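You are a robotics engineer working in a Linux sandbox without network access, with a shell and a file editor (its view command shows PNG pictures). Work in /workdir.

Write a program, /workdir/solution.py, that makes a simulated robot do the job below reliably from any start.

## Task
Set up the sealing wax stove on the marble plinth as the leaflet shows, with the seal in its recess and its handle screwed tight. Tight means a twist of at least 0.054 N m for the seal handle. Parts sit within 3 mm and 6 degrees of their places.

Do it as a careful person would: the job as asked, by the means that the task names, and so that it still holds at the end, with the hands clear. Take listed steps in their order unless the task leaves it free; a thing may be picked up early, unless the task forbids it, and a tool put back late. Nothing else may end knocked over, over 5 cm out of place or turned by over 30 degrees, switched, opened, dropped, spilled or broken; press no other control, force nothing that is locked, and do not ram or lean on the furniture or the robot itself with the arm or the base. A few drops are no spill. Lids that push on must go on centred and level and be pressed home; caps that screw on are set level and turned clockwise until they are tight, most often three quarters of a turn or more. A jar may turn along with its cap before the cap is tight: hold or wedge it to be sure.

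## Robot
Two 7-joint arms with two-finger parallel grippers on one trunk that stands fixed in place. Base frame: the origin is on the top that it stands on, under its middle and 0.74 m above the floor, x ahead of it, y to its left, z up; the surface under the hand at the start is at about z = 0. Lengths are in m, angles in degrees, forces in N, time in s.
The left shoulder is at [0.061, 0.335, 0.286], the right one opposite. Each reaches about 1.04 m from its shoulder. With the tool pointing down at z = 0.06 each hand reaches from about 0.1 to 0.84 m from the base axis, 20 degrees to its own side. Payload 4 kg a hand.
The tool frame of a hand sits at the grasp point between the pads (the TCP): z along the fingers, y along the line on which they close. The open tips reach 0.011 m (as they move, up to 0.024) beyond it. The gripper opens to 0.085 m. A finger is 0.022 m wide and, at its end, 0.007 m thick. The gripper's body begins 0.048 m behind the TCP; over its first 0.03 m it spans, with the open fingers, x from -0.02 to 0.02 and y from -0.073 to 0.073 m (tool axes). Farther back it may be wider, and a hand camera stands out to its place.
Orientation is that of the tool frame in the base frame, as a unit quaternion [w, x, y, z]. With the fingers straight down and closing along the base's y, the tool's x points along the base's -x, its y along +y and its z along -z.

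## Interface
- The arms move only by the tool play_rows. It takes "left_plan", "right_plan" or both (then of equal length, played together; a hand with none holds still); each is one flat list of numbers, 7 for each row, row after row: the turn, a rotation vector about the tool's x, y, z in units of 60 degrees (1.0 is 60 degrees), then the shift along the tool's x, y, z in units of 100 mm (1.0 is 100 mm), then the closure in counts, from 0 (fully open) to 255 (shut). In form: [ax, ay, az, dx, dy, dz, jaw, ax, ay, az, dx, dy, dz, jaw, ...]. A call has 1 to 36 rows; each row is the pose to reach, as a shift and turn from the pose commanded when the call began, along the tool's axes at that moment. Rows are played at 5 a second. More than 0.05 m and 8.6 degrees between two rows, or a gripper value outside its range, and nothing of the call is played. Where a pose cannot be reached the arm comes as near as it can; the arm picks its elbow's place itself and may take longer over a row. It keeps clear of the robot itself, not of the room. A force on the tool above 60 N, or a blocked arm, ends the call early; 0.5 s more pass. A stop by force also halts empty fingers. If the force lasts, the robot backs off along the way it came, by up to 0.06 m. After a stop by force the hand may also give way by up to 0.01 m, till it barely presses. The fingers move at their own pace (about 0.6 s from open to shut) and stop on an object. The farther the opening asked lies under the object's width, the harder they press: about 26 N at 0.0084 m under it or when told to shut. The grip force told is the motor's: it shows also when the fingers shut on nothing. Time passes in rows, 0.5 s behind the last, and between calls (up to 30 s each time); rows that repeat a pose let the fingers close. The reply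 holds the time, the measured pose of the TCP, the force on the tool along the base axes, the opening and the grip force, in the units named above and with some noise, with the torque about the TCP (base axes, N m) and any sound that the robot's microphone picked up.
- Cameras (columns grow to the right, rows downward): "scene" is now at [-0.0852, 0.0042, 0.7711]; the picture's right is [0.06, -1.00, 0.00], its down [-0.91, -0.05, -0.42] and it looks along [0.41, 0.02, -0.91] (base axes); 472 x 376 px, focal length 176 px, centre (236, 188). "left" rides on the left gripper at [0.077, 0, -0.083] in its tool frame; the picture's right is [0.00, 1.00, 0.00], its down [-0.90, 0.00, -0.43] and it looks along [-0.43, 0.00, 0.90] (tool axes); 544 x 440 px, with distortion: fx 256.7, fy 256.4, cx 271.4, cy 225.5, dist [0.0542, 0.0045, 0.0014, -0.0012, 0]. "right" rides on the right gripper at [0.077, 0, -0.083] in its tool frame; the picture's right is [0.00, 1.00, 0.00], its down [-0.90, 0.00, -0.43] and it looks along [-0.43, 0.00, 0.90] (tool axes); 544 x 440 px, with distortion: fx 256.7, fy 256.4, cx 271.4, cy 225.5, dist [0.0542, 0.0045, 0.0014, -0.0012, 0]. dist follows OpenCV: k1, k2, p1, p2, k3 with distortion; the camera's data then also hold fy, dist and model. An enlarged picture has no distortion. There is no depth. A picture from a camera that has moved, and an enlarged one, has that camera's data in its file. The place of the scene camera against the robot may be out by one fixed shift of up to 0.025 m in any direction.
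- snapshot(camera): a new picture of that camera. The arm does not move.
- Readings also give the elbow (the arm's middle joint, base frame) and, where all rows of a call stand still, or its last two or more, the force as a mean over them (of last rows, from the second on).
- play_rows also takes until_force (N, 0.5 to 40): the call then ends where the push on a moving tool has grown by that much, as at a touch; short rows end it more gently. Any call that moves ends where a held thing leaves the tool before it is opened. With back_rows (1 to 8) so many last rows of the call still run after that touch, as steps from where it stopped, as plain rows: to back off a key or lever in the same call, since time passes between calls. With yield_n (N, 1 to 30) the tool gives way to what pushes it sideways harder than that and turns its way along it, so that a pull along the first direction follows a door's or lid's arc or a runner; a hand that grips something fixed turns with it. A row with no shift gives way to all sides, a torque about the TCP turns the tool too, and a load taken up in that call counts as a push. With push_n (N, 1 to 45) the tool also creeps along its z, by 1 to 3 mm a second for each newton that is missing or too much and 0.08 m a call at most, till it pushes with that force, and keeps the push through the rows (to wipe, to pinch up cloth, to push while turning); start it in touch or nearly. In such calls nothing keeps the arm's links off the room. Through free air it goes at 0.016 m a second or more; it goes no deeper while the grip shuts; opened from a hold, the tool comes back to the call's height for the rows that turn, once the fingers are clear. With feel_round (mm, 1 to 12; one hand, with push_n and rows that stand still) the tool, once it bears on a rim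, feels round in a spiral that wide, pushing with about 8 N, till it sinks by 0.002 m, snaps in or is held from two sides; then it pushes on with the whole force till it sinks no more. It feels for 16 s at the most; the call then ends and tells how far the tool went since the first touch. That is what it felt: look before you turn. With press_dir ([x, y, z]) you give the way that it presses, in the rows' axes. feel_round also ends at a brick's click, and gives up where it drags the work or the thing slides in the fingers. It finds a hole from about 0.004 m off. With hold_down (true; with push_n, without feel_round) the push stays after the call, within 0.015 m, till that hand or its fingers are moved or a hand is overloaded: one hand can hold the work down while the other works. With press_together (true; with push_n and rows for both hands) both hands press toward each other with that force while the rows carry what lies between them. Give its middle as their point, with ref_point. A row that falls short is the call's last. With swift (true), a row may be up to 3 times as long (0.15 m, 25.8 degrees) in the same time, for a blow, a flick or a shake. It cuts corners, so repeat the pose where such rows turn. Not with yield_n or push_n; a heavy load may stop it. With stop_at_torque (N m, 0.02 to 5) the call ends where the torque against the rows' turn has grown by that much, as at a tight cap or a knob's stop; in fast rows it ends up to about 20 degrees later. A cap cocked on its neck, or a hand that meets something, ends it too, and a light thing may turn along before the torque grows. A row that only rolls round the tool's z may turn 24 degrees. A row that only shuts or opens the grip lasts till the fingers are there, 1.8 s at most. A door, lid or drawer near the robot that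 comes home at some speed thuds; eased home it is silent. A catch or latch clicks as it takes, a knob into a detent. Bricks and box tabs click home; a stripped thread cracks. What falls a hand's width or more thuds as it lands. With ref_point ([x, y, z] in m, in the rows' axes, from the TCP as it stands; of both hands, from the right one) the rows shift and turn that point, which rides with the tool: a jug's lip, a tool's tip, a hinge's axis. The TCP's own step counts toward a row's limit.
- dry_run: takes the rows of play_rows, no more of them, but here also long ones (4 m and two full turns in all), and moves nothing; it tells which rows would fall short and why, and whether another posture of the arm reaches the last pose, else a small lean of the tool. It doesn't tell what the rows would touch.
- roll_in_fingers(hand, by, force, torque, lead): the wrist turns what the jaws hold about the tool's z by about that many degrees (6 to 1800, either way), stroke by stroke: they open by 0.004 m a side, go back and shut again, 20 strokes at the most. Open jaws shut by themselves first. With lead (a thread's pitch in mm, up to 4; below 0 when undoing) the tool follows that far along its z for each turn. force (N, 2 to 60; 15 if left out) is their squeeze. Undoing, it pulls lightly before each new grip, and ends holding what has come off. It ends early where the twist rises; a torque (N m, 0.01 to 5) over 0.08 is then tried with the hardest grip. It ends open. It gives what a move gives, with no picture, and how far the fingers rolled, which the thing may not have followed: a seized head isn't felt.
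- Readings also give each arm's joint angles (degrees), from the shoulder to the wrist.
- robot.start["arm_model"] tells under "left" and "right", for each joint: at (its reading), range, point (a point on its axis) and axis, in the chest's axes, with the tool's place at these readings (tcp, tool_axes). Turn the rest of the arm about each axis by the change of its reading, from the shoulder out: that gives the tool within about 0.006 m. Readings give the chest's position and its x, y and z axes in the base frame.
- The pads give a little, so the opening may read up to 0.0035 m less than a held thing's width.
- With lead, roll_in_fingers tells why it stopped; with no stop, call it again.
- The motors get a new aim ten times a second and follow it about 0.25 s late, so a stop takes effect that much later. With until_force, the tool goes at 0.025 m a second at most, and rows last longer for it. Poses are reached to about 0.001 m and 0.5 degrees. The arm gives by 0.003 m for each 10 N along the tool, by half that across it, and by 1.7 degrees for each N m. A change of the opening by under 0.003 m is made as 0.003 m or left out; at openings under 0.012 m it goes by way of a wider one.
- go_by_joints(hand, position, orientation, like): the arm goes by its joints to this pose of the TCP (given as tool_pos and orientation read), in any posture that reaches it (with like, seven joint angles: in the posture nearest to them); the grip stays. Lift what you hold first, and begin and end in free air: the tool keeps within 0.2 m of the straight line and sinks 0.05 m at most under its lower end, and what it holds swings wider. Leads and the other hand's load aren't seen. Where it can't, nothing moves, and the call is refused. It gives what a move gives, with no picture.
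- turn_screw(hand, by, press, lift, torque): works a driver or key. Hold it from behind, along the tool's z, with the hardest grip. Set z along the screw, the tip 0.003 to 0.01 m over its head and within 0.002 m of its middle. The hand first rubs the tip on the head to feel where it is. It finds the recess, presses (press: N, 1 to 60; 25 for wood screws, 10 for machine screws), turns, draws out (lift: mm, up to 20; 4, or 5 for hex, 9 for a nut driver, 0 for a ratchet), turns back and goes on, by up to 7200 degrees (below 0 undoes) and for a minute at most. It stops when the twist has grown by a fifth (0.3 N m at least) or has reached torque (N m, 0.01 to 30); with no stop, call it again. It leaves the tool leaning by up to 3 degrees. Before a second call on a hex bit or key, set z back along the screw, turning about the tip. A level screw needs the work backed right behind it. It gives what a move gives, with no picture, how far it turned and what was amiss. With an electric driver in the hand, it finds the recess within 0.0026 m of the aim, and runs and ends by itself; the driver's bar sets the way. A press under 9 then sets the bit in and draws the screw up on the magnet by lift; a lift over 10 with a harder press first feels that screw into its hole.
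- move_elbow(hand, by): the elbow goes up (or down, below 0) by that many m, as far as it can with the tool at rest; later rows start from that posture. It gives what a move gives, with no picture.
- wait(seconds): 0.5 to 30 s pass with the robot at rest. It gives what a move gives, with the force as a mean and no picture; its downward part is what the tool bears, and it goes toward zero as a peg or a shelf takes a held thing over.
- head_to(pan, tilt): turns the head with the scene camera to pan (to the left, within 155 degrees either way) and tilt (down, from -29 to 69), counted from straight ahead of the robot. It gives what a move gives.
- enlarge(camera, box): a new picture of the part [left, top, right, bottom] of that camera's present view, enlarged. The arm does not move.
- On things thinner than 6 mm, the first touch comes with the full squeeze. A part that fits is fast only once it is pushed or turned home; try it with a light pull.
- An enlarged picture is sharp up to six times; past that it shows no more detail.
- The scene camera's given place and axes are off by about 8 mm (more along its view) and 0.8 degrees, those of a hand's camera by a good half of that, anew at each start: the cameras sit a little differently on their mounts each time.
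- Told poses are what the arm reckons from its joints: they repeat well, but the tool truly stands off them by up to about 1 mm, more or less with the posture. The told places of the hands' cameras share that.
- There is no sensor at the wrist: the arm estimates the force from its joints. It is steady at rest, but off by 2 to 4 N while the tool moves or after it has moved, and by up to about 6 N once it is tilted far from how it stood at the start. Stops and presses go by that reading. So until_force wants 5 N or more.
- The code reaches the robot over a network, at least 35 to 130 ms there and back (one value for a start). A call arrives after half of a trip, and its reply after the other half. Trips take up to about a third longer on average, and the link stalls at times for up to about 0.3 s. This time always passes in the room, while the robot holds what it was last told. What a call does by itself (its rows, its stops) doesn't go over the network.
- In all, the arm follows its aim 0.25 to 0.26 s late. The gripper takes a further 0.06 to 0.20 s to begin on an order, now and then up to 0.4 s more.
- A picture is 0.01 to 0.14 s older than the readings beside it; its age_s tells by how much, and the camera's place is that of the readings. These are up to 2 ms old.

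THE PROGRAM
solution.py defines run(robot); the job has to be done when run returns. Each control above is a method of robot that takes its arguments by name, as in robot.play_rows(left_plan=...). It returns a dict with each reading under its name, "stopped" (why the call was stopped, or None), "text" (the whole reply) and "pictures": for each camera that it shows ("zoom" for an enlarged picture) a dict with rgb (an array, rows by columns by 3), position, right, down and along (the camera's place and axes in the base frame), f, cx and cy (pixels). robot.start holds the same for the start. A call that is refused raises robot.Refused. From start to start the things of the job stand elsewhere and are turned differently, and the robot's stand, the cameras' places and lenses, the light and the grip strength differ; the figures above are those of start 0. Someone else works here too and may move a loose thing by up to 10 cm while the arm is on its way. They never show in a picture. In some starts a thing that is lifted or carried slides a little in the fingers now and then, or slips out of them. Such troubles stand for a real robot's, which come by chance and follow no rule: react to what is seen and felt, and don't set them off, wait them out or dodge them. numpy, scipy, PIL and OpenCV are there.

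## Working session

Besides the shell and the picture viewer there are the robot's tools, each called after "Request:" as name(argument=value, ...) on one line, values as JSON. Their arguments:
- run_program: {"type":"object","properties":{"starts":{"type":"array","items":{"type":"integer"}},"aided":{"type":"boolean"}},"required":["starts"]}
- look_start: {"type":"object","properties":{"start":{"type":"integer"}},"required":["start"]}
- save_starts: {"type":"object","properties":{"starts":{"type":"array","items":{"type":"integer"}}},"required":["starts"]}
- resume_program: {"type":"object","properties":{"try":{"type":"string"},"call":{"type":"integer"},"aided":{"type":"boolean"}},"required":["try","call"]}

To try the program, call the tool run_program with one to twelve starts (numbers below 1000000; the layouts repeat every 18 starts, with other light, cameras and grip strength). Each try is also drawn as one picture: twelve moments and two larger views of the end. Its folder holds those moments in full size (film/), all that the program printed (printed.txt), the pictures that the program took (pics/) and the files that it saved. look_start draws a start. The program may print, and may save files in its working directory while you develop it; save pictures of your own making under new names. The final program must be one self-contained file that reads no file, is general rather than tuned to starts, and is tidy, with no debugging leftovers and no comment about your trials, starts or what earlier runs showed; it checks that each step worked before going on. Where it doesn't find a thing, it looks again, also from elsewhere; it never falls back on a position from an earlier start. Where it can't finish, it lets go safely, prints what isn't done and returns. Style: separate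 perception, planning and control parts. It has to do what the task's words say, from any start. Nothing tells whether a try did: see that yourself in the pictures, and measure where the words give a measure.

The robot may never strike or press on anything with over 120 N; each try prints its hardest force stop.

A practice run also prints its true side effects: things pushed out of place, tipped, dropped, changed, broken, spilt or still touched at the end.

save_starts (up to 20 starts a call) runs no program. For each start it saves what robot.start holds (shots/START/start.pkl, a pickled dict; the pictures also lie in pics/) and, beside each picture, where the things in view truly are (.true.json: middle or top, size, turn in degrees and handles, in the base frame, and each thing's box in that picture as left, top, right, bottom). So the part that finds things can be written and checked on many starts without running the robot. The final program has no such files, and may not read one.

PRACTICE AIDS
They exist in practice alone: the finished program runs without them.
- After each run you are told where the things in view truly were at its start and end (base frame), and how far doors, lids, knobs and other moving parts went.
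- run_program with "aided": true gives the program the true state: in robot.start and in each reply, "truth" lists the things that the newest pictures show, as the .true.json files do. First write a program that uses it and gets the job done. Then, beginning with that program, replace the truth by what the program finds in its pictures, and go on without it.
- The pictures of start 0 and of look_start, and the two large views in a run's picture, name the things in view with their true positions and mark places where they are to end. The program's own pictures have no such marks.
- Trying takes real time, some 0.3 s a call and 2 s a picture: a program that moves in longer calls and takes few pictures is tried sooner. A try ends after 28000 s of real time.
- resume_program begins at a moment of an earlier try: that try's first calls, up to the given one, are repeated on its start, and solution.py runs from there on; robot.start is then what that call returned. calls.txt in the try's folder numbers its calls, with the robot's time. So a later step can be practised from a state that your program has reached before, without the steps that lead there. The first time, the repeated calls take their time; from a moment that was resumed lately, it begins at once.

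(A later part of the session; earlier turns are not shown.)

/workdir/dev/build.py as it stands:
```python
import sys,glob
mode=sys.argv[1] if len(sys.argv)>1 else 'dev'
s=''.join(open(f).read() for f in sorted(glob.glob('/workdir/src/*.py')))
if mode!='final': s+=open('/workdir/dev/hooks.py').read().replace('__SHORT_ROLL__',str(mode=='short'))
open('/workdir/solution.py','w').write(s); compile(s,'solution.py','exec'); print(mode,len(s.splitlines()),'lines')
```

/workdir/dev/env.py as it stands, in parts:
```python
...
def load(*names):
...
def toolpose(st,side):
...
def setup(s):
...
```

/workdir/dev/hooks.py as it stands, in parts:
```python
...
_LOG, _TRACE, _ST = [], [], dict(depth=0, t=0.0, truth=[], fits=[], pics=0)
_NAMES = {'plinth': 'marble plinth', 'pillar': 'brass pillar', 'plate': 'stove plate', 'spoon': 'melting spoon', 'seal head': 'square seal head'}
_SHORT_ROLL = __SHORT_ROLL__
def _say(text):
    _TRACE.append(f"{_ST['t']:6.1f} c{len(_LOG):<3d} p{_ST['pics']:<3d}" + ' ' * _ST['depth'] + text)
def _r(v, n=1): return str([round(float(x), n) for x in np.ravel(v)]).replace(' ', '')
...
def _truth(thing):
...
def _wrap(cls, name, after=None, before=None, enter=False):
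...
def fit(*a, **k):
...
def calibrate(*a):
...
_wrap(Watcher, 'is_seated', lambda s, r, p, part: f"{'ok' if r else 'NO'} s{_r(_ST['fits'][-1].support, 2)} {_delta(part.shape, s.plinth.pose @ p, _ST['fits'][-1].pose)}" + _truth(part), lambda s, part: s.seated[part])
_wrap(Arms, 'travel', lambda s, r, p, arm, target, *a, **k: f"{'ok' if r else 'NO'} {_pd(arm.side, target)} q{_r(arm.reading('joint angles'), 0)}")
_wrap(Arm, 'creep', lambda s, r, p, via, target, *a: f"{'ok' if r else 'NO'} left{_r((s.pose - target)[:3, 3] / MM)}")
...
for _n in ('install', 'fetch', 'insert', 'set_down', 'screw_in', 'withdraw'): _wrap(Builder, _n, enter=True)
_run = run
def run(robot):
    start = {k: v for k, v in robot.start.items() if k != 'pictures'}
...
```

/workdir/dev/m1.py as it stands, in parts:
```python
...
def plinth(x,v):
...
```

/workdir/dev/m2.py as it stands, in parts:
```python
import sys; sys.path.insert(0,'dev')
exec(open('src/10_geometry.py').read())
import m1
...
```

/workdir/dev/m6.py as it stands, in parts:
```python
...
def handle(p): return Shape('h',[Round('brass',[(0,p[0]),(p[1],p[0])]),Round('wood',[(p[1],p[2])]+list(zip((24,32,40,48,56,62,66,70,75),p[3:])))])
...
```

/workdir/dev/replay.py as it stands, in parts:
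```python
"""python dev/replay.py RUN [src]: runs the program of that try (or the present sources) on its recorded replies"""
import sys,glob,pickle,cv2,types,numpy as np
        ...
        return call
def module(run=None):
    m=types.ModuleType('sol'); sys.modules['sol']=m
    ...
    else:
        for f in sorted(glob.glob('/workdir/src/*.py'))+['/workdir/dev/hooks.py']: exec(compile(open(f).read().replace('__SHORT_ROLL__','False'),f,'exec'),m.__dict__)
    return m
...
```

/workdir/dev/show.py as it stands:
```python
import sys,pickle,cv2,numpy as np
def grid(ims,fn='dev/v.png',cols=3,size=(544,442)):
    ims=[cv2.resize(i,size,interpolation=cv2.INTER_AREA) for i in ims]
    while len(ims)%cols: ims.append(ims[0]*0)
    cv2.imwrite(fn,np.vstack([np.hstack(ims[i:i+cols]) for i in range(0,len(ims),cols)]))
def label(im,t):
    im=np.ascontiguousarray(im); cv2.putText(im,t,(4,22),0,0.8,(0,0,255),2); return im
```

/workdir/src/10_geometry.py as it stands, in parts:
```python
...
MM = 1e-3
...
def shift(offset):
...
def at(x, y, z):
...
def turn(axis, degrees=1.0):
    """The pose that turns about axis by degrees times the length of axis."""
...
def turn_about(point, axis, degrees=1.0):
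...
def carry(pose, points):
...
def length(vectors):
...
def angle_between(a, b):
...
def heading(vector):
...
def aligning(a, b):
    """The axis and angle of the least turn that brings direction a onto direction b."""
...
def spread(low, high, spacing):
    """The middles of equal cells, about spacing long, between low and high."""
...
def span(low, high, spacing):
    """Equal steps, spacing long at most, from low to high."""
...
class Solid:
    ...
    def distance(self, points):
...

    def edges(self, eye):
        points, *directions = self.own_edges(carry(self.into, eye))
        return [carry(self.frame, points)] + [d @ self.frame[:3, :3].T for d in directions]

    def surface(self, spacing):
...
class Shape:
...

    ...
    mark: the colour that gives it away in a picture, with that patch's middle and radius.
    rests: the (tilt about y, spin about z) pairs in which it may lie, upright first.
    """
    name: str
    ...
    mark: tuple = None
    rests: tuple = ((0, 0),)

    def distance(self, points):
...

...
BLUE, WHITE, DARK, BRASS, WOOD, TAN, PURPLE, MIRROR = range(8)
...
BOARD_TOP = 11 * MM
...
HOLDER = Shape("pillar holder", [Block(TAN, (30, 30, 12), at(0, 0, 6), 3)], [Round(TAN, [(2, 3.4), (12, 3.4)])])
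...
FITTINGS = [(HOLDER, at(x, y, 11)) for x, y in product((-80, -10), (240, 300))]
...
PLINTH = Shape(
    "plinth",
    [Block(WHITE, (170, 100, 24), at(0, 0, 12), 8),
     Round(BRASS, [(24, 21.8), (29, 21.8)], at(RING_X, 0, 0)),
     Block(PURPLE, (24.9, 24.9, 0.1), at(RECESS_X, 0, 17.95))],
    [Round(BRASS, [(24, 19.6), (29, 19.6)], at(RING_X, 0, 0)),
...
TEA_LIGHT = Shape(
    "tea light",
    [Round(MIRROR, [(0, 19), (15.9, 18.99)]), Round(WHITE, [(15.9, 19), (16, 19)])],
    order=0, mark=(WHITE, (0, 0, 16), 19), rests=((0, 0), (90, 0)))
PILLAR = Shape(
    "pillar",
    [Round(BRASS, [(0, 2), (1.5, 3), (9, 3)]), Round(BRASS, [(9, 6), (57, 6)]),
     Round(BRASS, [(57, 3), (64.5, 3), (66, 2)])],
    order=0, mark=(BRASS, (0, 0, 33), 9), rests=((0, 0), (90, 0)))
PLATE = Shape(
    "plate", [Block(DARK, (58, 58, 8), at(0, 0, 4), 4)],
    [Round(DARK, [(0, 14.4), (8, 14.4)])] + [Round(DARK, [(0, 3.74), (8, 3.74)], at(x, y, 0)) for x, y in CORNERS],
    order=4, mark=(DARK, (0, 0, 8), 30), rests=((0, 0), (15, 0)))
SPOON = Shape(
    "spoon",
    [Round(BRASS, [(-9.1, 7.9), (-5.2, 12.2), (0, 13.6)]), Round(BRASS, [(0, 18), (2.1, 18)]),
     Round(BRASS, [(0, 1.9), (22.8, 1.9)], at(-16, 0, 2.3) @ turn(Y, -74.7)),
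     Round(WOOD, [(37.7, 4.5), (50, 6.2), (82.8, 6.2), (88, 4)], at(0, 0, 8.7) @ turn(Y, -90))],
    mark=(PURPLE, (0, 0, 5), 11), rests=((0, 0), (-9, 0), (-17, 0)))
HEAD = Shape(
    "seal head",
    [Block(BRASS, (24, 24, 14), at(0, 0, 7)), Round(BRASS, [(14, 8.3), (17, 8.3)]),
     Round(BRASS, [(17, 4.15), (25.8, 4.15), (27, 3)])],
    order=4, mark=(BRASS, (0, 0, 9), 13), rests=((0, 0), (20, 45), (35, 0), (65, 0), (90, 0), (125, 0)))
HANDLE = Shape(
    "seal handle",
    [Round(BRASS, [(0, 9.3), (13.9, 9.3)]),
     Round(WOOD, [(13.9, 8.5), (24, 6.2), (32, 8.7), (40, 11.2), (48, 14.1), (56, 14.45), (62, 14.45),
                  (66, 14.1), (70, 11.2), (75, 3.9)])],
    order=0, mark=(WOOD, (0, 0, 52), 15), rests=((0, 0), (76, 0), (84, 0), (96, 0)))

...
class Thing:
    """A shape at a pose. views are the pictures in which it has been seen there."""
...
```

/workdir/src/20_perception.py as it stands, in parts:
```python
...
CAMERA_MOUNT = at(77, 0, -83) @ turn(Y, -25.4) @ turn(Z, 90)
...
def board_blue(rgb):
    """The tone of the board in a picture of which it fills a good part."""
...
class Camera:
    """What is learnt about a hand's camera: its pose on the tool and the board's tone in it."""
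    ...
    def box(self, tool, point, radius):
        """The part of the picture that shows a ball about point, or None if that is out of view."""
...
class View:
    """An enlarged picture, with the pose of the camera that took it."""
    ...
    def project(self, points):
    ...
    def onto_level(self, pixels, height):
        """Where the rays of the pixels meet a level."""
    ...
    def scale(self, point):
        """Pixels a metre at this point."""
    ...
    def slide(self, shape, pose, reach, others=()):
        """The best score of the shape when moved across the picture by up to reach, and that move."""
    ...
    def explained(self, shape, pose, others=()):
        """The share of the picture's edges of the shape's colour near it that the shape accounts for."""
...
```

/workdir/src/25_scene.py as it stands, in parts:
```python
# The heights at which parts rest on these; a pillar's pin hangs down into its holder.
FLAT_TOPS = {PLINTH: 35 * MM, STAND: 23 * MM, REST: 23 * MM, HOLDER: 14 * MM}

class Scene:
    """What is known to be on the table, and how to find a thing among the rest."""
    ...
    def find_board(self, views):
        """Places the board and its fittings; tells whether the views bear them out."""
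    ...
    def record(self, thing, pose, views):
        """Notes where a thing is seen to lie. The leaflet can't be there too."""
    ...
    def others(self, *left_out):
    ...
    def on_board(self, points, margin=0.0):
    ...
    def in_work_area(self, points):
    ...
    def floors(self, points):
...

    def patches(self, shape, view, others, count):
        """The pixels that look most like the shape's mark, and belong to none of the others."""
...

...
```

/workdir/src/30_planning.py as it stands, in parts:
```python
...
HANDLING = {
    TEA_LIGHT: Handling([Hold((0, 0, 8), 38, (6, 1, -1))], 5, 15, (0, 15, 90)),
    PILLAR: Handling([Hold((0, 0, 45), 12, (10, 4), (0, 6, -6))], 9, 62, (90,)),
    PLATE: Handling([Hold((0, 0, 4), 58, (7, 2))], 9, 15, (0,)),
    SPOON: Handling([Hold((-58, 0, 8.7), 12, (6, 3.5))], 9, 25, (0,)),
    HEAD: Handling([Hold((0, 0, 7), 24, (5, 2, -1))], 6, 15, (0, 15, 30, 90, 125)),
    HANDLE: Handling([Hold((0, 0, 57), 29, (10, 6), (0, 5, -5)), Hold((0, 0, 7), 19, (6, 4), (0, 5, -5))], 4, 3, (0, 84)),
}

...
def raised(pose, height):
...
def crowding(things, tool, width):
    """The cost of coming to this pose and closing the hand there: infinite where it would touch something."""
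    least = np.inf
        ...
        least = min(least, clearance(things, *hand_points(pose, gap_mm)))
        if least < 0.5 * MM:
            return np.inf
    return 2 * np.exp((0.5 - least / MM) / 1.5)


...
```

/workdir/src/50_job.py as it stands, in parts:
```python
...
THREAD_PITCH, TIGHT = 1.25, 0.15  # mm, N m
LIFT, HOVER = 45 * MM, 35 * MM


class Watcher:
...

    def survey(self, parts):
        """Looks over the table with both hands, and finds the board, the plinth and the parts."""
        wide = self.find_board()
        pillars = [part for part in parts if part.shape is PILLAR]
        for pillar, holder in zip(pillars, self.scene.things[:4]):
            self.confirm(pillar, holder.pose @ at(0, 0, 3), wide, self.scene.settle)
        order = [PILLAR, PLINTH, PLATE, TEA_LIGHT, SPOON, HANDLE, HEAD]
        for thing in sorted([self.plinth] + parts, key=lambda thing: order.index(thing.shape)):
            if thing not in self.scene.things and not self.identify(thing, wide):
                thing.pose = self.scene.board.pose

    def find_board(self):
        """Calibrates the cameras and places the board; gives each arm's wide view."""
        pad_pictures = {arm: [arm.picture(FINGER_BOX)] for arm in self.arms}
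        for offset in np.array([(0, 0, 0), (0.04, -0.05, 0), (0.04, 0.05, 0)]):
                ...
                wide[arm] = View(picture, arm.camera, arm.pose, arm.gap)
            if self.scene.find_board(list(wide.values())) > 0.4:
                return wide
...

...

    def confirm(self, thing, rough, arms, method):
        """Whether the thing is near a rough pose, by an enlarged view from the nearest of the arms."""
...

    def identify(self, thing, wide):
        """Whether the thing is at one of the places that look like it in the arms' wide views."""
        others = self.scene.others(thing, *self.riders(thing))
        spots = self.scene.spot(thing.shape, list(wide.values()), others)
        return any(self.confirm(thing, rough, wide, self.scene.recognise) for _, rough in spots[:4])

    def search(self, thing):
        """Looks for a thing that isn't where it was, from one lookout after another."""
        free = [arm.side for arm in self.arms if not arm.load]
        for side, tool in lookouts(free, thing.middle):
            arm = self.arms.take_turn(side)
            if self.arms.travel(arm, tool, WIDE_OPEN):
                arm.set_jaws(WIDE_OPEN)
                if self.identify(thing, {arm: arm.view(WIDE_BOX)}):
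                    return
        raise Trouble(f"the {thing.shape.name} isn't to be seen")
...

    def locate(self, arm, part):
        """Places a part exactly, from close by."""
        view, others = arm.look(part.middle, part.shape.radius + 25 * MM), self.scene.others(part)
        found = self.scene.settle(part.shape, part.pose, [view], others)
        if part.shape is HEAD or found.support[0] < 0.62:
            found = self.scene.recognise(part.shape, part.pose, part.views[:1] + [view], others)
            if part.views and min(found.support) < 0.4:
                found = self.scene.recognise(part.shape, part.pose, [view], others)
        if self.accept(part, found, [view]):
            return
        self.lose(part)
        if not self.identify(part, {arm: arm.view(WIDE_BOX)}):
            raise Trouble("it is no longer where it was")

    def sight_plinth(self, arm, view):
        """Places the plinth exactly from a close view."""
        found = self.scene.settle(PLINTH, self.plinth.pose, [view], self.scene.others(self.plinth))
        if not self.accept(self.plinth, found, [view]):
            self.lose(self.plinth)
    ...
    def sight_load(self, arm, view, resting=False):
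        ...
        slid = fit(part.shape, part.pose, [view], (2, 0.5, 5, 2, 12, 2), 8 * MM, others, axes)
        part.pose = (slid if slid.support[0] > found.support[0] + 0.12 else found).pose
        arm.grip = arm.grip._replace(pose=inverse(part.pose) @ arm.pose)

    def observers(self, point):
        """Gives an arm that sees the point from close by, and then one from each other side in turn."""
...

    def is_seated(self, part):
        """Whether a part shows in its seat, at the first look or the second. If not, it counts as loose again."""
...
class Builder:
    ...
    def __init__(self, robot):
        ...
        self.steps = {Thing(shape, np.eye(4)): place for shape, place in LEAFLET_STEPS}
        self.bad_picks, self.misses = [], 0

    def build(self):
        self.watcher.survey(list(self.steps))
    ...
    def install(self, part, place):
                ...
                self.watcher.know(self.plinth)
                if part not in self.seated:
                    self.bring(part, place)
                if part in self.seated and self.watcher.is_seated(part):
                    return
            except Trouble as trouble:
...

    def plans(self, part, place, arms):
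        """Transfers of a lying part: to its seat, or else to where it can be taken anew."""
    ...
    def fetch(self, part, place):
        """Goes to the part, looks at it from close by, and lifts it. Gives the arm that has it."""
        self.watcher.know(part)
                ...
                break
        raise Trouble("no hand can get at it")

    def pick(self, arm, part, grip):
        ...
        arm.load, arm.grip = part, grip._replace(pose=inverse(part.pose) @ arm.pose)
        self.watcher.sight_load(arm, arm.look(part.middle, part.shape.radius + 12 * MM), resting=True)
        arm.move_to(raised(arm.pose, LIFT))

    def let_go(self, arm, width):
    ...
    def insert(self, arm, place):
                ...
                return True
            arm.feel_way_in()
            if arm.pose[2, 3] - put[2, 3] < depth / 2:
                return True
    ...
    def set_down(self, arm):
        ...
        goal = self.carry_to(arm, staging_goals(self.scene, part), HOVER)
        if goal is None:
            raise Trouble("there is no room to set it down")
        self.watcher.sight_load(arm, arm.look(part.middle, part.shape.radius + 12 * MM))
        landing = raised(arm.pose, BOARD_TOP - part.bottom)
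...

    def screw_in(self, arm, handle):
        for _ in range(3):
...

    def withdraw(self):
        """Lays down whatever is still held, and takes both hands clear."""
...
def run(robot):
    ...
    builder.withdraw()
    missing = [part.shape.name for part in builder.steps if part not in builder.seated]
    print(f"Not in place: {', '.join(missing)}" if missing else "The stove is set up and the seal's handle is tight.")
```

```bash
cd /workdir && sed -n '100,135p' runs/011_start58/solution.py | cut -c1-250; grep -v "^undo" runs/011_start58/printed.txt | tail -32 | cut -c1-260; sed -n '160,175p' runs/010_start58/solution.py | cut -c1-250
```

```text
    m=((hsv[...,0]<30)&(hsv[...,1]>70)).astype(np.uint8)
    n,lab,st,ce=cv2.connectedComponentsWithStats(cv2.morphologyEx(m,cv2.MORPH_OPEN,np.ones((5,5))))
    k=1+np.argmax(st[1:,4]/(1+np.linalg.norm(ce[1:]-[272,221],axis=1)/30))
    v,u=np.nonzero(lab==k); U=np.c_[u,v].astype(float); mu=U.mean(0); e=np.linalg.eigh(np.cov(U.T))[1][:,1]
    t=(U-mu)@e
    if t.max()<-t.min(): e=-e
    d=back(pic,mu+e*50,z)-back(pic,mu,z); return d/np.linalg.norm(d)

def state(A,tag):
    Ts=[]
    for i in range(3):
        r=A.r.wait(seconds=0.5); Ts.append(r['right_torque'][2])
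    T={t['name']:t for t in r['truth']}
    print(tag,r['time_s'],'Tz',Ts,'toolyaw %.1f'%np.degrees(np.arctan2(A.R[1,0],A.R[0,0])),[(T[n]['yaw'],T[n]['foot_top_z'][0]) for n in ('seal handle','square seal head','marble plinth') if n in T],A.last['stopped'],[ (k,v) for k,v in A.last.items()
def run(robot):
    R=Arm(robot,'right')
    state(R,'begin')
    R.last=robot.roll_in_fingers(hand='right',by=720,lead=1.25,force=15); print(R.last['text']); state(R,'rolled')
    R.last=robot.play_rows(right_plan=[0,0,-20/60,0,0,0,jaw(0.042)]*2);state(R,'back')
    R.last=robot.play_rows(right_plan=[0,0,10/60,0,0,0,jaw(0.042)]*2);state(R,'free fwd')
    R.last=robot.play_rows(right_plan=[0,0,2/60,0,0,0,jaw(0.042)]*2);state(R,'free fwd')
    R.last=robot.play_rows(right_plan=[0,0,0,0,0,0,255]*2);state(R,'shut')
    for i in range(8):
        R.last=robot.play_rows(right_plan=[0,0,1.5/60,0,0,0,255]*2);state(R,'fwd')
    for i in range(14):
        R.last=robot.play_rows(right_plan=[0,0,-2/60,0,0,0,255]*2);state(R,'undo')
left_finger_gap: 0.0851
left_grip_force: 0.0
left_joint angles: [-86.2, 7.9, -88.7, 107.5, 8.3, 72.6, 175.0]
left_elbow: [0.0521, 0.382, 0.703]
right_tool_pos: [0.2999, -0.1178, 0.1169]
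right_orientation: [0.007, 0.999, 0.054, -0.001]
right_ft_force: [1.1, 0.2, -1.8]
right_mean force: [1.09, 0.28, -1.76]
right_torque: [0.0, 0.12, -0.1]
right_finger_gap: 0.0416
right_grip_force: 0.1
right_joint angles: [59.1, 20.0, 21.9, 125.6, -11.3, 36.8, -23.0]
right_elbow: [0.1398, -0.2081, 0.6799]
chest position: [-0.0001, 0.0001, 0.2858]
chest axes: [[1.0, 0.0, 0.0], [0.0, 1.0, 0.0], [0.0, 0.0, 1.0]]
head pan, tilt: [-9.5, 61.1]
fingers rolled: 32.0
strokes: 4
stopped: it turns too hard, or the strokes slip, at about 0.40 N m
rolled 249.9 Tz [-0.09, -0.1, -0.1] toolyaw 6.2 [(-84.0, 0.047), (92.0, 0.029), (-90.0, 0.011)] it turns too hard, or the strokes slip, at about 0.40 N m []
back 254.3 Tz [0.08, 0.09, 0.08] toolyaw 26.2 [(-84.0, 0.047), (92.0, 0.029), (-90.0, 0.011)] None []
free fwd 258.7 Tz [0.03, 0.03, 0.03] toolyaw 16.3 [(-84.0, 0.047), (92.0, 0.029), (-90.0, 0.011)] None []
free fwd 263.1 Tz [0.03, 0.04, 0.04] toolyaw 14.5 [(-84.0, 0.047), (92.0, 0.029), (-90.0, 0.011)] None []
shut 267.9 Tz [0.04, 0.03, 0.03] toolyaw 14.5 [(-84.0, 0.047), (92.0, 0.029), (-90.0, 0.011)] None []
fwd 272.2 Tz [0.06, 0.06, 0.05] toolyaw 13.0 [(-86.0, 0.047), (90.0, 0.029), (-90.0, 0.011)] None []
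fwd 276.6 Tz [-0.08, -0.07, -0.07] toolyaw 11.5 [(-87.0, 0.047), (89.0, 0.029), (-90.0, 0.011)] None []
fwd 281.0 Tz [0.17, 0.18, 0.16] toolyaw 10.4 [(-88.0, 0.047), (88.0, 0.029), (-90.0, 0.011)] None []
fwd 285.4 Tz [0.26, 0.24, 0.23] toolyaw 8.9 [(-89.0, 0.047), (88.0, 0.029), (-90.0, 0.011)] None []
fwd 289.8 Tz [0.22, 0.2, 0.21] toolyaw 7.5 [(-89.0, 0.047), (88.0, 0.029), (-90.0, 0.011)] None []
fwd 294.3 Tz [0.19, 0.18, 0.17] toolyaw 5.8 [(-89.0, 0.047), (88.0, 0.029), (-90.0, 0.011)] None []
fwd 298.7 Tz [0.24, 0.23, 0.23] toolyaw 4.4 [(-89.0, 0.047), (88.0, 0.029), (-90.0, 0.011)] None []
fwd 303.1 Tz [0.26, 0.24, 0.23] toolyaw 3.0 [(-89.0, 0.047), (87.0, 0.029), (-90.0, 0.011)] None []
            if R.last['stopped']: 
                print(R.last['text']); full(R,'marble plinth'); break
            if i%2:
                p=R.p; R.move(p,R.R,jaw=jaw(0.04),hold=0); R.move(p,R.R@Rz(-90),astep=22,hold=0); R.move(p,R.R@Rz(-90),astep=22); R.move(p,R.R,jaw=255,hold=0)
        R.move(R.p,R.R,jaw=jaw(0.04),hold=0)
    else:
      for i in range(4):
        kw=dict(by=360,lead=1.25,force=6,torque=0.07) if var=='A' else dict(by=360,lead=1.25,force=15,torque=0.1)
        R.last=robot.roll_in_fingers(hand='right',**kw); R.cmd=None; rep(R,'roll'); print(R.last['text'].split('head pan')[1]); 
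        full(R,'seal handle'); full(R,'marble plinth')
        if 'twist' in R.last['text']: break
    R.jaw=jaw(0.045); shoot(R,110,'rolled',(271,290)); R.move([*rec,0.2],R.R); full(R,'seal handle')
    look(R,[*rec,0.07],0.2,0,50,80,'end')
  finally:
    pickle.dump(LOG,open('log.pkl','wb'))
```

```bash
cd /workdir && cp -r src /tmp/src_v1 && python - <<'E'
import re
p='src/10_geometry.py'; s=open(p).read()
s=s.replace('''    rests: the (tilt about y, spin about z) pairs in which it may lie, upright first.
''','''    rests: the tilts about its y at which it lies on a level floor.
    leans: (tilt, spin about its z) pairs in which it may lean on a step.
''')
s=s.replace('''    rests: tuple = ((0, 0),)
''','''    rests: tuple = (0,)
    leans: tuple = ()
''')
s=s.replace('''    def edges(self, eye):
        """The edge points that show from eye''','''    def nearest_rest(self, up):
        """Of the shape's own directions that point up when it rests, the nearest to up."""
        spins = range(0, 360, 360 // self.order) if self.order else [heading(up)]
        ups = [carry(turn(Z, spin) @ turn(Y, tilt), Z) for tilt, spin in product(self.rests, spins)]
        return max(ups, key=lambda rest: rest @ up)

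    def edges(self, eye):
        """The edge points that show from eye''')
s=s.replace("order=0, mark=(WHITE, (0, 0, 16), 19), rests=((0, 0), (90, 0)))","order=0, mark=(WHITE, (0, 0, 16), 19), rests=(0, 90), leans=((20, 0),))")
s=s.replace("order=0, mark=(BRASS, (0, 0, 33), 9), rests=((0, 0), (90, 0)))","order=0, mark=(BRASS, (0, 0, 33), 9), rests=(0, 90), leans=((75, 0),))")
s=s.replace("order=4, mark=(DARK, (0, 0, 8), 30), rests=((0, 0), (15, 0)))","order=4, mark=(DARK, (0, 0, 8), 30), leans=((15, 0),))")
s=s.replace("mark=(PURPLE, (0, 0, 5), 11), rests=((0, 0), (-9, 0), (-17, 0)))","mark=(PURPLE, (0, 0, 5), 11), rests=(9,), leans=((0, 0), (17, 0)))")
s=s.replace("order=4, mark=(BRASS, (0, 0, 9), 13), rests=((0, 0), (20, 45), (35, 0), (65, 0), (90, 0), (125, 0)))","order=4, mark=(BRASS, (0, 0, 9), 13), rests=(0, 90, 125, 180), leans=((20, 45), (35, 0), (65, 0)))")
s=s.replace("order=0, mark=(WOOD, (0, 0, 52), 15), rests=((0, 0), (76, 0), (84, 0), (96, 0)))","order=0, mark=(WOOD, (0, 0, 52), 15), rests=(0, 84), leans=((74, 0), (96, 0)))")
open(p,'w').write(s)

p='src/25_scene.py'; s=open(p).read()
s=s.replace("HOLDER: 14 * MM}","HOLDER: 13 * MM}")
a=s.index("    def patches(")
s=s[:a]+'''    def near_step(self, point, radius):
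        """Whether the floor's height changes within radius of the point."""
        around = point + np.array([carry(turn(Z, yaw), (radius + 3 * MM) * X) for yaw in range(0, 360, 20)])
        return np.ptp(self.floors(np.vstack([around, point]))) > 0

    def patches(self, shape, view, others):
        """The pixels that look most like the shape's mark, and belong to none of the others."""
        colour, _, radius = shape.mark
        grid = np.stack(np.meshgrid(*map(np.arange, view.size)), -1)
        places = view.onto_level(grid, BOARD_TOP)
        free = view.open * (self.on_board(places, 3 * MM) if colour == WHITE else self.in_work_area(places))
        for other in others:
            for solid in other.shape.solids:
                if solid.colour == colour or (solid.colour, colour) == (TAN, BRASS):
                    corners = view.project(carry(other.pose, solid.surface(0.01)))
                    cv2.fillConvexPoly(free, cv2.convexHull(corners.astype(np.int32)), 0)
        free = cv2.erode(free, np.ones((5, 5)))
        size = radius * MM * view.scale(places[tuple(view.size[::-1] // 2)])
        likeness = cv2.morphologyEx(view.likeness(colour), cv2.MORPH_CLOSE, np.ones((int(0.8 * size) | 1,) * 2)) * free
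        response = cv2.GaussianBlur(likeness, (0, 0), 0.6 * size) - cv2.GaussianBlur(likeness, (0, 0), 1.3 * size)
        peaks = (response >= cv2.dilate(response, np.ones((int(size) | 1,) * 2))) & (response > 0.06)
        return grid[peaks][np.argsort(-response[peaks])[:5]]

    def guesses(self, shape, view, pixel, step):
        """The poses in which the shape may lie with its mark at this pixel."""
        mark, place = np.array(shape.mark[1]) * MM, view.onto_level(pixel, 2 * BOARD_TOP)
        floor = self.floors(place) if shape is not PLINTH else BOARD_TOP
        leans = shape.leans if self.near_step(place, 1.5 * shape.radius) else ()
        for tilt, spin in [*product(shape.rests, [0]), *leans]:
            rest = turn(Y, -tilt) @ turn(Z, spin)
            height = floor + carry(rest, mark)[2] - carry(rest, shape.skin)[:, 2].min()
            period = 360 if tilt % 180 else 360 / shape.order if shape.order else step
            for yaw in spread(0, period, step):
                yield shift(view.onto_level(pixel, height)) @ turn(Z, yaw) @ rest @ shift(-mark)

    def spot(self, shape, views, others):
        """Rough poses at which the shape may be, the likeliest first."""
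        found, step = [], 9 if shape is PLINTH else 24
        for view in views:
            groups = [self.guesses(shape, view, pixel, step) for pixel in self.patches(shape, view, others)]
            if shape is TEA_LIGHT:  # off the board, only its outline tells it from the white table
                grid = np.array(list(product(span(0.05, 0.6, 0.03), span(-0.6, 0.6, 0.03), [0])))
                groups.append(map(shift, grid[self.in_work_area(grid) & ~self.on_board(grid)]))
            for guesses in groups:
                slides = [(*view.slide(shape, guess, 0.6 * shape.radius), guess) for guess in guesses]
                score, offset, guess = max(slides, key=lambda slide: slide[0])
                found.append((score, shift(offset) @ guess))
        distinct = []
        for _, pose in sorted(found, key=lambda entry: -entry[0]):
            middle = carry(pose, shape.middle)
            if all(length(middle - carry(other, shape.middle)) > min(shape.radius, 0.03) for other in distinct):
                distinct.append(pose)
        return distinct

    def recognise(self, shape, rough, views, others):
        """How the shape lies near a rough pose, whichever way round, by enlarged views of that place."""
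        pixel = views[-1].project(carry(rough, np.array(shape.mark[1]) * MM))
        guesses = list(self.guesses(shape, views[-1], pixel, 6 if shape is PLINTH else 12))
        reach = 6 * MM + 0.2 * shape.radius
        scores = [sum(view.slide(shape, guess, reach)[0] for view in views) for guess in guesses]
        ranked = [guesses[k] for k in np.argsort(scores)[::-1]]
        tilts = [round(guess[2, 2], 2) for guess in ranked]
        best = [guess for k, guess in enumerate(ranked) if tilts[:k].count(tilts[k]) < 2]

        def merit(found):
            return np.mean([support * view.explained(shape, found.pose, others)
                            for view, support in zip(views, found.support)])

        return max((self.settle(shape, guess, views, others) for guess in [rough] + best), key=merit)

    def settle(self, shape, guess, views, others):
        """Fits a thing at rest: freely at first, then on its floor, and flat unless it leans on a step."""
        reach = 6 * MM + 0.2 * shape.radius
        if shape is PLINTH:
            guess = shift([*guess[:2, 3], BOARD_TOP]) @ turn(Z, heading(guess[:3, 0]))
            close = fit(shape, guess, views, (3, 3, 0.5, 0.2, 0.2, 2), 0, others)
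            far = fit(shape, guess, views, (20, 20, 0.5, 0.2, 0.2, 15), reach, others)
            return far if far.support[-1] > close.support[-1] + 0.08 else close
        thing = Thing(shape, fit(shape, guess, views, (20, 20, 2, 8, 8, 15), reach, others).pose)
        rest = shape.nearest_rest(thing.pose[2, :3])
        axis, lean = aligning(thing.pose[:3, :3] @ rest, Z)
        flat = (lean < 6 and rest[2] == 1) or not self.near_step(thing.middle, shape.radius)
        if flat:
            thing.pose = turn_about(thing.middle, axis, lean) @ thing.pose
        drop = min(np.unique(self.floors(carry(thing.pose, shape.skin))) - thing.bottom, key=abs)
        if abs(drop) < 14 * MM:
            ray = thing.middle - views[-1].eye
            thing.pose = shift(ray * drop / min(ray[2], -0.5 * length(ray))) @ thing.pose
        return fit(shape, thing.pose, views, (20, 20, 0.4, *[0.3 if flat else 3] * 2, 10), 3 * MM, others)

    def is_real(self, shape, found, others, expected):
        """Whether the newest view bears a fit out, and it takes up no other thing's room."""
        skin = carry(found.pose, shape.skin)
        inside = max(np.mean(other.distance(skin) < -2 * MM) for other in others)
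        return found.support[-1] > (0.28 if expected else 0.4 if shape is HEAD else 0.48) and inside < 0.1
'''
open(p,'w').write(s)
E
cat > dev/rec.py <<'E'
"""views recorded in a try of the hooked program, with truth"""
from env import *
NAMES={PLINTH:'marble plinth',PLATE:'stove plate',TEA_LIGHT:'tea light',SPOON:'melting spoon',HANDLE:'seal handle',HEAD:'square seal head',PILLAR:'brass pillar'}
def shots(run):
    start,log=pickle.load(open(f'/workdir/runs/{run}/log.pkl','rb')); fs=sorted(glob.glob(f'/workdir/runs/{run}/pics/*_zoom.png')); out=[None]; st=dict(start)
    for n,kw,r in log:
        if isinstance(r,str): continue
        st.update(r)
        if n=='enlarge':
            side=kw['camera']; out.append(dict(side=side,box=kw['box'],pic=dict(r['pictures']['zoom'],rgb=cv2.imread(fs[len(out)-1])[...,::-1].copy()),tool=toolpose(st,side),gap=st[side+'_finger_gap'],truth=st.get('truth',[]),t=st['time_s']))
    return out
def views(run):
    P=shots(run); cams={}
    for side in ('left','right'):
        E=[p for p in P[1:7] if p['side']==side]; cam=Camera(CAMERA_MOUNT,board_blue(E[1]['pic']['rgb']))
        cam.mount,_=max((calibrate(E[k]['pic'],cam,E[k]['gap']) for k in (0,2)),key=lambda c:c[1]); cams[side]=cam
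    class L:
        def __getitem__(s,k): p=P[k]; return View(p['pic'],cams[p['side']],p['tool'],p['gap'])
    return P,L()
def wide(run):
    if run.startswith('012'):
        d,V=setup(int(run.split('start')[1])); return V['wide'],{n:t for n,t in d['truth'].items()}
    P,V=views(run); return [V[3],V[5]],{t['name']:t for p in P[1:20] for t in p['truth']}
E
cat > dev/u1.py <<'E'
# spot on wide views
from rec import *
for run in sys.argv[1:]:
    W,T=wide(run); sc=Scene(); q=sc.find_board(W); t0=time.process_time()
    back=np.mean([max(v.slide(sh,sc.board.pose@turn(Z,180)@pl,8*MM)[0] for v in W) for sh,pl in FITTINGS])
    for h in sc.things[:4]: sc.things.append(Thing(PILLAR,h.pose@at(0,0,2)))
    out=f'{run} board {q:.2f}/{back:.2f}'
    for shape in (PLINTH,PLATE,TEA_LIGHT,SPOON,HANDLE,HEAD):
        c=sc.spot(shape,W,sc.things); t=T[NAMES[shape]]
        e=[length(carry(p,shape.middle)[:2]-t['centre'][:2])/MM for p in c]; k=next((i for i,x in enumerate(e) if x<14),None)
        out+=f' | {shape.name[-5:]} #{k}/{len(c)}'+(f' {e[k]:.0f}' if k is not None else '')
        if k is not None: sc.things.append(Thing(shape,sc.settle(shape,c[k],[min(W,key=lambda v:abs(v.eye[1]-t['centre'][1]))],sc.things).pose))
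    print(out,f'{time.process_time()-t0:.0f}s')
E
cat > dev/par.sh <<'E'
# dev/par.sh script args...: splits the args over two processes
export OMP_NUM_THREADS=1 OPENBLAS_NUM_THREADS=1
s=$1; shift; a=(); b=(); i=0; for x in "$@"; do if ((i++ % 2)); then b+=($x); else a+=($x); fi; done
(python /workdir/dev/$s ${a[@]} > /tmp/a.txt 2>&1 & python /workdir/dev/$s ${b[@]} > /tmp/b.txt 2>&1; wait); cat /tmp/a.txt /tmp/b.txt
E
bash dev/par.sh u1.py $(cd runs; ls -d 01[234]_*)
```

```text
012_start0 board 0.53/0.11 | linth #0/4 0 | plate #0/9 5 | light #0/5 1 | spoon #0/3 3 | andle #0/7 1 |  head #0/1 5 6s
012_start10 board 0.57/0.15 | linth #0/2 5 | plate #0/9 6 | light #0/5 2 | spoon #0/2 5 | andle #0/7 1 |  head #0/1 3 5s
012_start12 board 0.55/0.13 | linth #0/3 9 | plate #0/9 6 | light #0/4 2 | spoon #0/3 5 | andle #0/8 4 |  head #0/1 3 5s
012_start14 board 0.52/0.11 | linth #0/3 3 | plate #0/8 5 | light #0/5 2 | spoon #0/2 13 | andle #0/8 3 |  head #0/1 2 6s
012_start3 board 0.58/0.09 | linth #0/3 4 | plate #0/8 3 | light #0/3 2 | spoon #0/2 2 | andle #0/8 1 |  head #0/1 6 5s
012_start6 board 0.55/0.10 | linth #1/3 2 | plate #0/7 3 | light #0/3 1 | spoon #0/3 4 | andle #0/10 1 |  head #0/1 2 6s
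Traceback (most recent call last):
  File "/workdir/dev/u1.py", line 4, in <module>
    W,T=wide(run); sc=Scene(); q=sc.find_board(W); t0=time.process_time()
        ~~~~^^^^^
  File "/workdir/dev/rec.py", line 23, in wide
    P,V=views(run); return [V[3],V[5]],{t['name']:t for p in P[1:20] for t in p['truth']}
        ~~~~~^^^^^
  File "/workdir/dev/rec.py", line 13, in views
    P=shots(run); cams={}
  File "/workdir/dev/rec.py", line 5, in shots
    start,log=pickle.load(open(f'/workdir/runs/{run}/log.pkl','rb')); fs=sorted(glob.glob(f'/workdir/runs/{run}/pics/*_zoom.png')); out=[None]; st=dict(start)
                          ~~~~^^^^^^^^^^^^^^^^^^^^^^^^^^^^^^^^^^^^^
FileNotFoundError: [Errno 2] No such file or directory: '/workdir/runs/013_start0/log.pkl'
012_start1 board 0.54/0.12 | linth #1/3 2 | plate #0/9 7 | light #0/3 1 | spoon #0/3 2 | andle #0/8 2 |  head #0/2 1 6s
012_start11 board 0.55/0.12 | linth #0/3 1 | plate #0/8 6 | light #0/5 1 | spoon #0/2 4 | andle #0/7 2 |  head #0/1 6 6s
012_start13 board 0.53/0.12 | linth #0/5 1 | plate #0/10 4 | light #0/4 0 | spoon #0/3 5 | andle #0/9 1 |  head #0/1 10 7s
012_start2 board 0.58/0.16 | linth #0/4 4 | plate #0/10 4 | light #0/3 0 | spoon #0/4 6 | andle #0/8 1 |  head #0/1 2 6s
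012_start5 board 0.57/0.12 | linth #0/2 4 | plate #0/8 5 | light #0/4 2 | spoon #0/2 8 | andle #None/8 |  head #0/2 4 5s
012_start7 board 0.61/0.12 | linth #0/3 4 | plate #0/9 5 | light #0/4 1 | spoon #0/2 2 | andle #0/5 3 |  head #0/1 3 6s
Traceback (most recent call last):
  File "/workdir/dev/u1.py", line 4, in <module>
    W,T=wide(run); sc=Scene(); q=sc.find_board(W); t0=time.process_time()
        ~~~~^^^^^
  File "/workdir/dev/rec.py", line 23, in wide
    P,V=views(run); return [V[3],V[5]],{t['name']:t for p in P[1:20] for t in p['truth']}
        ~~~~~^^^^^
  File "/workdir/dev/rec.py", line 13, in views
    P=shots(run); cams={}
  File "/workdir/dev/rec.py", line 5, in shots
    start,log=pickle.load(open(f'/workdir/runs/{run}/log.pkl','rb')); fs=sorted(glob.glob(f'/workdir/runs/{run}/pics/*_zoom.png')); out=[None]; st=dict(start)
                          ~~~~^^^^^^^^^^^^^^^^^^^^^^^^^^^^^^^^^^^^^
FileNotFoundError: [Errno 2] No such file or directory: '/workdir/runs/013_start1/log.pkl'
```

```bash
cd /workdir && python - <<'E'
p='src/30_planning.py'; s=open(p).read()
s=s.replace("TEA_LIGHT: Handling([Hold((0, 0, 8), 38, (6, 1, -1))], 5, 15, (0, 15, 90)),","TEA_LIGHT: Handling([Hold((0, 0, 8), 38, (6, 1, -1), (0, 5, -5))], 5, 15, (0, 15, 90)),")
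s=s.replace("9, 62, (90,)),","9, 62, (0, 90)),")
s=s.replace("HEAD: Handling([Hold((0, 0, 7), 24, (5, 2, -1))], 6, 15, (0, 15, 30, 90, 125)),","HEAD: Handling([Hold((0, 0, 7), 24, (5, 2, -1), (0, 4, -4))], 6, 15, (0, 15, 30, 90, 125)),")
s=s.replace('''    HANDLE: Handling([Hold((0, 0, 57), 29, (10, 6), (0, 5, -5)), Hold((0, 0, 7), 19, (6, 4), (0, 5, -5))], 4, 3, (0, 84)),''','''    HANDLE: Handling([Hold((0, 0, 57), 29, (10, 6), (0, 5, -5)), Hold((0, 0, 7), 19, (6, 4), (0, 5, -5))],
                     4, 3, (0, 84)),''')
s=s.replace('''the hand there: infinite where it would touch something."""''','''the hand there: infinite where it would run into something."""''')
s=s.replace('''        if least < 0.5 * MM:
            return np.inf''','''        if least < -1.5 * MM:
            return np.inf''')
open(p,'w').write(s)

p='src/50_job.py'; s=open(p).read()
a=s.index("    def survey("); b=s.index("    def find_board(")
s=s[:a]+'''    def survey(self, parts):
        """Looks over the table with both hands, and finds the board, the plinth and the parts."""
        wide = self.find_board()
        holders = [thing for thing in self.scene.things if thing.shape is HOLDER]
        for pillar, holder in zip([part for part in parts if part.shape is PILLAR], holders):
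            self.scene.record(pillar, holder.pose @ at(0, 0, 2), [])
        order = [PILLAR, PLINTH, PLATE, TEA_LIGHT, SPOON, HANDLE, HEAD]
        things = sorted([self.plinth] + parts, key=lambda thing: order.index(thing.shape))
        for thing in [thing for thing in things if thing not in self.scene.things and not self.identify(thing, wide)]:
            thing.pose = self.scene.board.pose
            with suppress(Trouble):
                self.search(thing)

'''+s[b:]
s=s.replace("if self.scene.find_board(list(wide.values())) > 0.4:","if self.scene.find_board(list(wide.values())) > 0.28:")
a=s.index("    def confirm("); b=s.index("    def search(")
s=s[:a]+'''    def identify(self, thing, wide):
        """Whether the thing is at one of the places that look like it in the arms' wide views."""
        shape, others, sightings = thing.shape, self.scene.others(thing, *self.riders(thing)), []
        for rough in self.scene.spot(shape, list(wide.values()), others)[:4]:
            middle = carry(rough, shape.middle)
            for arm in sorted(wide, key=lambda arm: length(arm.pose[:3, 3] - middle)):
                if box := arm.camera.box(arm.pose, middle, 1.25 * shape.radius + 15 * MM):
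                    views = [arm.view(box)]
                    found = self.scene.recognise(shape, rough, views, others)
                    if found.support[0] > PLAIN and self.accept(thing, found, views):
                        return True
                    sightings.append((found, views))
        return any(self.accept(thing, *sighting) for sighting in sorted(sightings, key=lambda s: -s[0].support[0]))

'''+s[b:]
a=s.index("    def locate("); b=s.index("    def sight_plinth(")
s=s[:a]+'''    def locate(self, arm, part):
        """Places a part exactly, from close by."""
        views, others = [arm.look(part.middle, part.shape.radius + 25 * MM)], self.scene.others(part)
        if part in self.seated:
            self.sight_plinth(arm, views[0])
            return
        found = self.scene.settle(part.shape, part.pose, views, others)
        if part.shape is HEAD or found.support[0] < PLAIN:
            if found.support[0] > 0.25 and length(carry(found.pose, part.shape.middle) - part.middle) < 7 * MM:
                views = part.views[-2:] + views
            found = self.scene.recognise(part.shape, part.pose, views, others)
        if found.support[-1] < 0.4 and self.identify(part, {arm: arm.view(WIDE_BOX)}):
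            return
        if not self.accept(part, found, views):
            self.lose(part)
            raise Trouble("it is no longer where it was")

'''+s[b:]
s=s.replace("(slid if slid.support[0] > found.support[0] + 0.12 else found)","(slid if slid.support[0] > max(0.45, found.support[0] + 0.12) else found)")
a=s.index("    def observers("); b=s.index("    def is_seated(")
s=s[:a]+'''    def observers(self, point, aslant=False):
        """Gives an arm that sees the point from close by, and then one from each other side in turn."""
        yield from [arm for arm in self.arms if length(arm.pose[:3, 3] - point) < 0.14 and not aslant]
        height, leans = (0.14, (25, 35)) if aslant else (0.19, (0, 15))
        for side, tool in vantages(SHOULDERS, point, point[2] + height, (90, -90, 0, 180), leans):
            arm = self.arms.take_turn(side)
            if self.arms.travel(arm, tool, WIDE_OPEN):
                yield arm

    def handle_height(self, handle):
        """How far the handle stands above its place on the stud, by a slanting look."""
        for arm in self.observers(handle.middle, aslant=True):
            view = arm.look(handle.middle, HANDLE.radius + 25 * MM)
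            self.sight_plinth(arm, view)
            found = fit(HANDLE, handle.pose, [view], (0.3, 0.3, 5, 0.5, 0.5, 0.5), 5 * MM, self.scene.others(handle))
            if found.support[0] > 0.3:
                return found.pose[2, 3] - handle.pose[2, 3]
        raise Trouble("it isn't to be seen on its stud")

'''+s[b:]
a=s.index("        self.bad_picks, self.misses = [], 0\n\n    def build("); b=s.index("    def plans(")
s=s[:a]+'''        self.bad_picks, self.misses, self.tight = [], 0, False

    def build(self):
        """Works through the steps, and goes back to any that a last look finds undone."""
        self.watcher.survey(list(self.steps))
        for _ in range(3):
            for part, place in self.steps.items():
                if part not in self.seated:
                    self.install(part, place)
            if all(self.watcher.is_seated(part) for part in self.steps if part.shape in (SPOON, PLATE)):
                return

    def install(self, part, place):
        self.bad_picks, self.misses = [], 0
        for _ in range(14):
            try:
                self.watcher.know(self.plinth)
                if part not in self.seated:
                    self.bring(part, place)
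                elif part.shape is HANDLE:
                    self.screw_in(self.fetch(part, place))
                if part in self.seated and self.is_done(part):
                    return
            except Trouble as trouble:
                print(f"{part.shape.name}: {trouble}")
                if isinstance(trouble, Slipped):
                    self.watcher.lose(part)
        raise Trouble(f"the {part.shape.name} won't go into its seat")

    def is_done(self, part):
        if not self.watcher.is_seated(part):
            return False
        if part.shape is HANDLE:
            self.tight = self.tight and self.watcher.handle_height(part) < 2 * MM
            return self.tight
        return True

    def bring(self, part, place):
        """One try at the seat. A part that is held badly for it, or has missed it twice, is set down instead."""
        arm = next((arm for arm in self.arms if arm.load), None)
        if not arm:
            arm = self.fetch(part, place)
            arm.move_to(raised(arm.pose, LIFT))
        place = self.carry_to_seat(arm, place) if self.misses < 2 else None
        if place is None:
            self.set_down(arm)
            return
        self.misses += 1
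        if self.insert(arm, place):
            self.seated[part], part.pose = place, self.plinth.pose @ place
            if part.shape is HANDLE:
                self.screw_in(arm)
            else:
                self.let_go(arm, arm.grip.width)

'''+s[b:]
s=s.replace('''"""Goes to the part, looks at it from close by, and lifts it. Gives the arm that has it."""''','''"""Goes to the part, looks at it from close by, and grips it. Gives the arm that has it."""''')
s=s.replace('''        raise Trouble("no hand can get at it")''','''        if part not in self.seated:
            self.watcher.lose(part)
        self.bad_picks = []
        raise Trouble("no hand can get at it")''')
s=s.replace('''resting=True)
        arm.move_to(raised(arm.pose, LIFT))
''','''resting=True)
''')
s=s.replace('''            arm.feel_way_in()
''','''            if arm.pose[2, 3] - put[2, 3] < depth + 5 * MM:
                arm.feel_way_in()
''')
s=s.replace('''        if goal is None:
            raise Trouble("there is no room''','''        if goal is None:
            self.misses = 0
            raise Trouble("there is no room''')
a=s.index("    def screw_in("); b=s.index("    def withdraw(")
s=s[:a]+'''    def screw_in(self, arm):
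        """Rolls the held handle down its stud until the twist rises."""
        handle, arm.load = arm.load, None
        self.tight = bool(arm.act("roll_in_fingers", hand=arm.side, by=1800, lead=THREAD_PITCH, force=15, torque=TIGHT))
        self.seated[handle], handle.pose = SCREWED_HOME, self.plinth.pose @ SCREWED_HOME
        self.let_go(arm, arm.grip.width)

'''+s[b:]
s=s.replace("LIFT, HOVER = 45 * MM, 35 * MM\n","LIFT, HOVER = 45 * MM, 35 * MM\nPLAIN = 0.58  # a fit with this much support leaves no doubt\n")
s=s.replace('''    missing = [part.shape.name for part in builder.steps if part not in builder.seated]
    print(f"Not in place: {', '.join(missing)}" if missing else "The stove is set up and the seal's handle is tight.")''','''    undone = [f"the {part.shape.name} isn't in its place" for part in builder.steps if part not in builder.seated]
    undone += [] if builder.tight else ["the seal's handle isn't tight"]
    print(f"Not done: {'; '.join(undone)}." if undone else "The stove is set up and the seal's handle is tight.")''')
open(p,'w').write(s)

p='dev/hooks.py'; s=open(p).read()
s=s.replace("_SHORT_ROLL = __SHORT_ROLL__\n","_SHORT_ROLL = __SHORT_ROLL__\n_ONLY = __ONLY__\n")
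s=s.replace("_wrap(Arms, 'travel'","_wrap(Watcher, 'handle_height', lambda s, r, p, part: f\"{r / MM:.1f} s{_r(_ST['fits'][-1].support, 2)}\" + _truth(part))\n_wrap(Arms, 'travel'")
s=s.replace("_run = run\n","""if _SHORT_ROLL:
    Builder.is_done = lambda s, part: s.watcher.is_seated(part)
if _ONLY:
    def _build(s):
        s.watcher.survey(list(s.steps))
        for part, place in s.steps.items():
            if part.shape.name.split()[-1] in _ONLY: s.install(part, place)
    Builder.build = _build
_run = run
""")
open(p,'w').write(s)
p='dev/build.py'; s=open(p).read()
s=s.replace("str(mode=='short'))","str(mode=='short')).replace('__ONLY__',repr(sys.argv[2:]))")
open(p,'w').write(s)
p='dev/replay.py'; s=open(p).read()
s=s.replace(".replace('__SHORT_ROLL__','False')",".replace('__SHORT_ROLL__','False').replace('__ONLY__',repr(only))").replace("def module(run=None):","def module(run=None,only=[]):")
open(p,'w').write(s)
E
cat > dev/u2.py <<'E'
# head recognition on recorded views
from rec import *
for s in map(int,sys.argv[1:]):
    d,V=setup(s); W=V['wide']; sc=Scene(); sc.find_board(W); n='square seal head'; t=d['truth'][n]
    for shape in (PLINTH,SPOON,HANDLE):
        c=sc.spot(shape,W,sc.things); tt=d['truth'][NAMES[shape]]
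        c=[p for p in c if length(carry(p,shape.middle)[:2]-tt['centre'][:2])<0.015]
        if c: sc.things.append(Thing(shape,sc.settle(shape,c[0],[min(W,key=lambda v:abs(v.eye[1]-tt['centre'][1]))],sc.things).pose))
    c=sc.spot(HEAD,W,sc.things)[0]; far=min(V['far '+n],key=lambda v:abs(v.eye[1]-c[1,3])); near=V.get('near '+n,[])
    out=f"{s} true {t['tilt']} step {sc.near_step(np.array(t['centre']),HEAD.radius)}:"
    for vs in [[far]]+[[v] for v in near]+[[far,v] for v in near]+([[far]+near[:2]] if len(near)>1 else []):
        f=sc.recognise(HEAD,c,vs,sc.things); out+=f" | {len(vs)}v {angle_between(f.pose[:3,2],Z):.0f} s{f.support[-1]:.2f} e{length(carry(f.pose,HEAD.middle)[:2]-t['centre'][:2])/MM:.1f}"
    print(out)
E
bash dev/par.sh u2.py 0 1 2 3 5 6 7 10 11 12 13 14; bash dev/par.sh u1.py $(cd runs; ls -d 014_*)
```

```text
0 true 0 step True: | 1v 0 s0.64 e1.5 | 1v 0 s0.55 e0.6 | 2v 0 s0.56 e0.6
2 true 0 step True: | 1v 0 s0.56 e1.4 | 1v 0 s0.46 e1.3 | 2v 0 s0.46 e1.3
5 true 0 step False: | 1v 0 s0.50 e2.4 | 1v 0 s0.51 e0.9 | 2v 0 s0.51 e0.9
7 true 34 step True: | 1v 35 s0.60 e0.1 | 1v 35 s0.58 e0.4 | 2v 34 s0.58 e0.4
11 true 126 step False: | 1v 125 s0.64 e0.4 | 1v 125 s0.51 e0.9 | 2v 125 s0.51 e0.9
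13 true 90 step True: | 1v 90 s0.52 e2.5 | 1v 90 s0.51 e1.3 | 2v 90 s0.50 e1.3
1 true 0 step True: | 1v 0 s0.52 e0.8 | 1v 8 s0.72 e2.6 | 2v 0 s0.50 e0.3
3 true 0 step False: | 1v 0 s0.63 e1.8 | 1v 0 s0.57 e0.3 | 2v 0 s0.57 e0.4
6 true 35 step True: | 1v 34 s0.68 e1.2 | 1v 25 s0.59 e0.4 | 2v 35 s0.51 e0.5
10 true 0 step False: | 1v 0 s0.47 e1.2 | 1v 0 s0.43 e0.8 | 2v 0 s0.43 e0.8
12 true 0 step False: | 1v 0 s0.48 e2.3 | 1v 0 s0.55 e0.3 | 2v 0 s0.55 e0.3
14 true 0 step True: | 1v 0 s0.55 e1.3 | 1v 0 s0.55 e0.3 | 2v 6 s0.58 e0.2
014_start0 board 0.42/0.12 | linth #0/3 12 | plate #0/9 1 | light #0/7 1 | spoon #0/2 1 | andle #0/9 8 |  head #0/2 6 8s
014_start12 board 0.50/0.16 | linth #1/6 6 | plate #0/8 3 | light #0/6 1 | spoon #1/4 2 | andle #0/7 4 |  head #0/4 8 8s
014_start11 board 0.43/0.12 | linth #0/4 6 | plate #0/9 3 | light #0/7 0 | spoon #1/5 4 | andle #0/8 2 |  head #0/5 8 8s
014_start14 board 0.42/0.12 | linth #0/3 3 | plate #0/9 5 | light #0/7 9 | spoon #1/3 8 | andle #0/8 7 |  head #0/5 7 7s
```

```bash
cd /workdir && python - <<'E'
p='src/25_scene.py'; s=open(p).read()
s=s.replace('''        flat = (lean < 6 and rest[2] == 1) or not self.near_step(thing.middle, shape.radius)
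''','''        too_level_to_lean = rest[2] == 1 and np.radians(lean) * 2 * shape.radius < 0.75 * BOARD_TOP
        flat = too_level_to_lean or not self.near_step(thing.middle, shape.radius)
''')
open(p,'w').write(s)
E
python dev/build.py dev head handle
```

```text
dev 1758 lines
```

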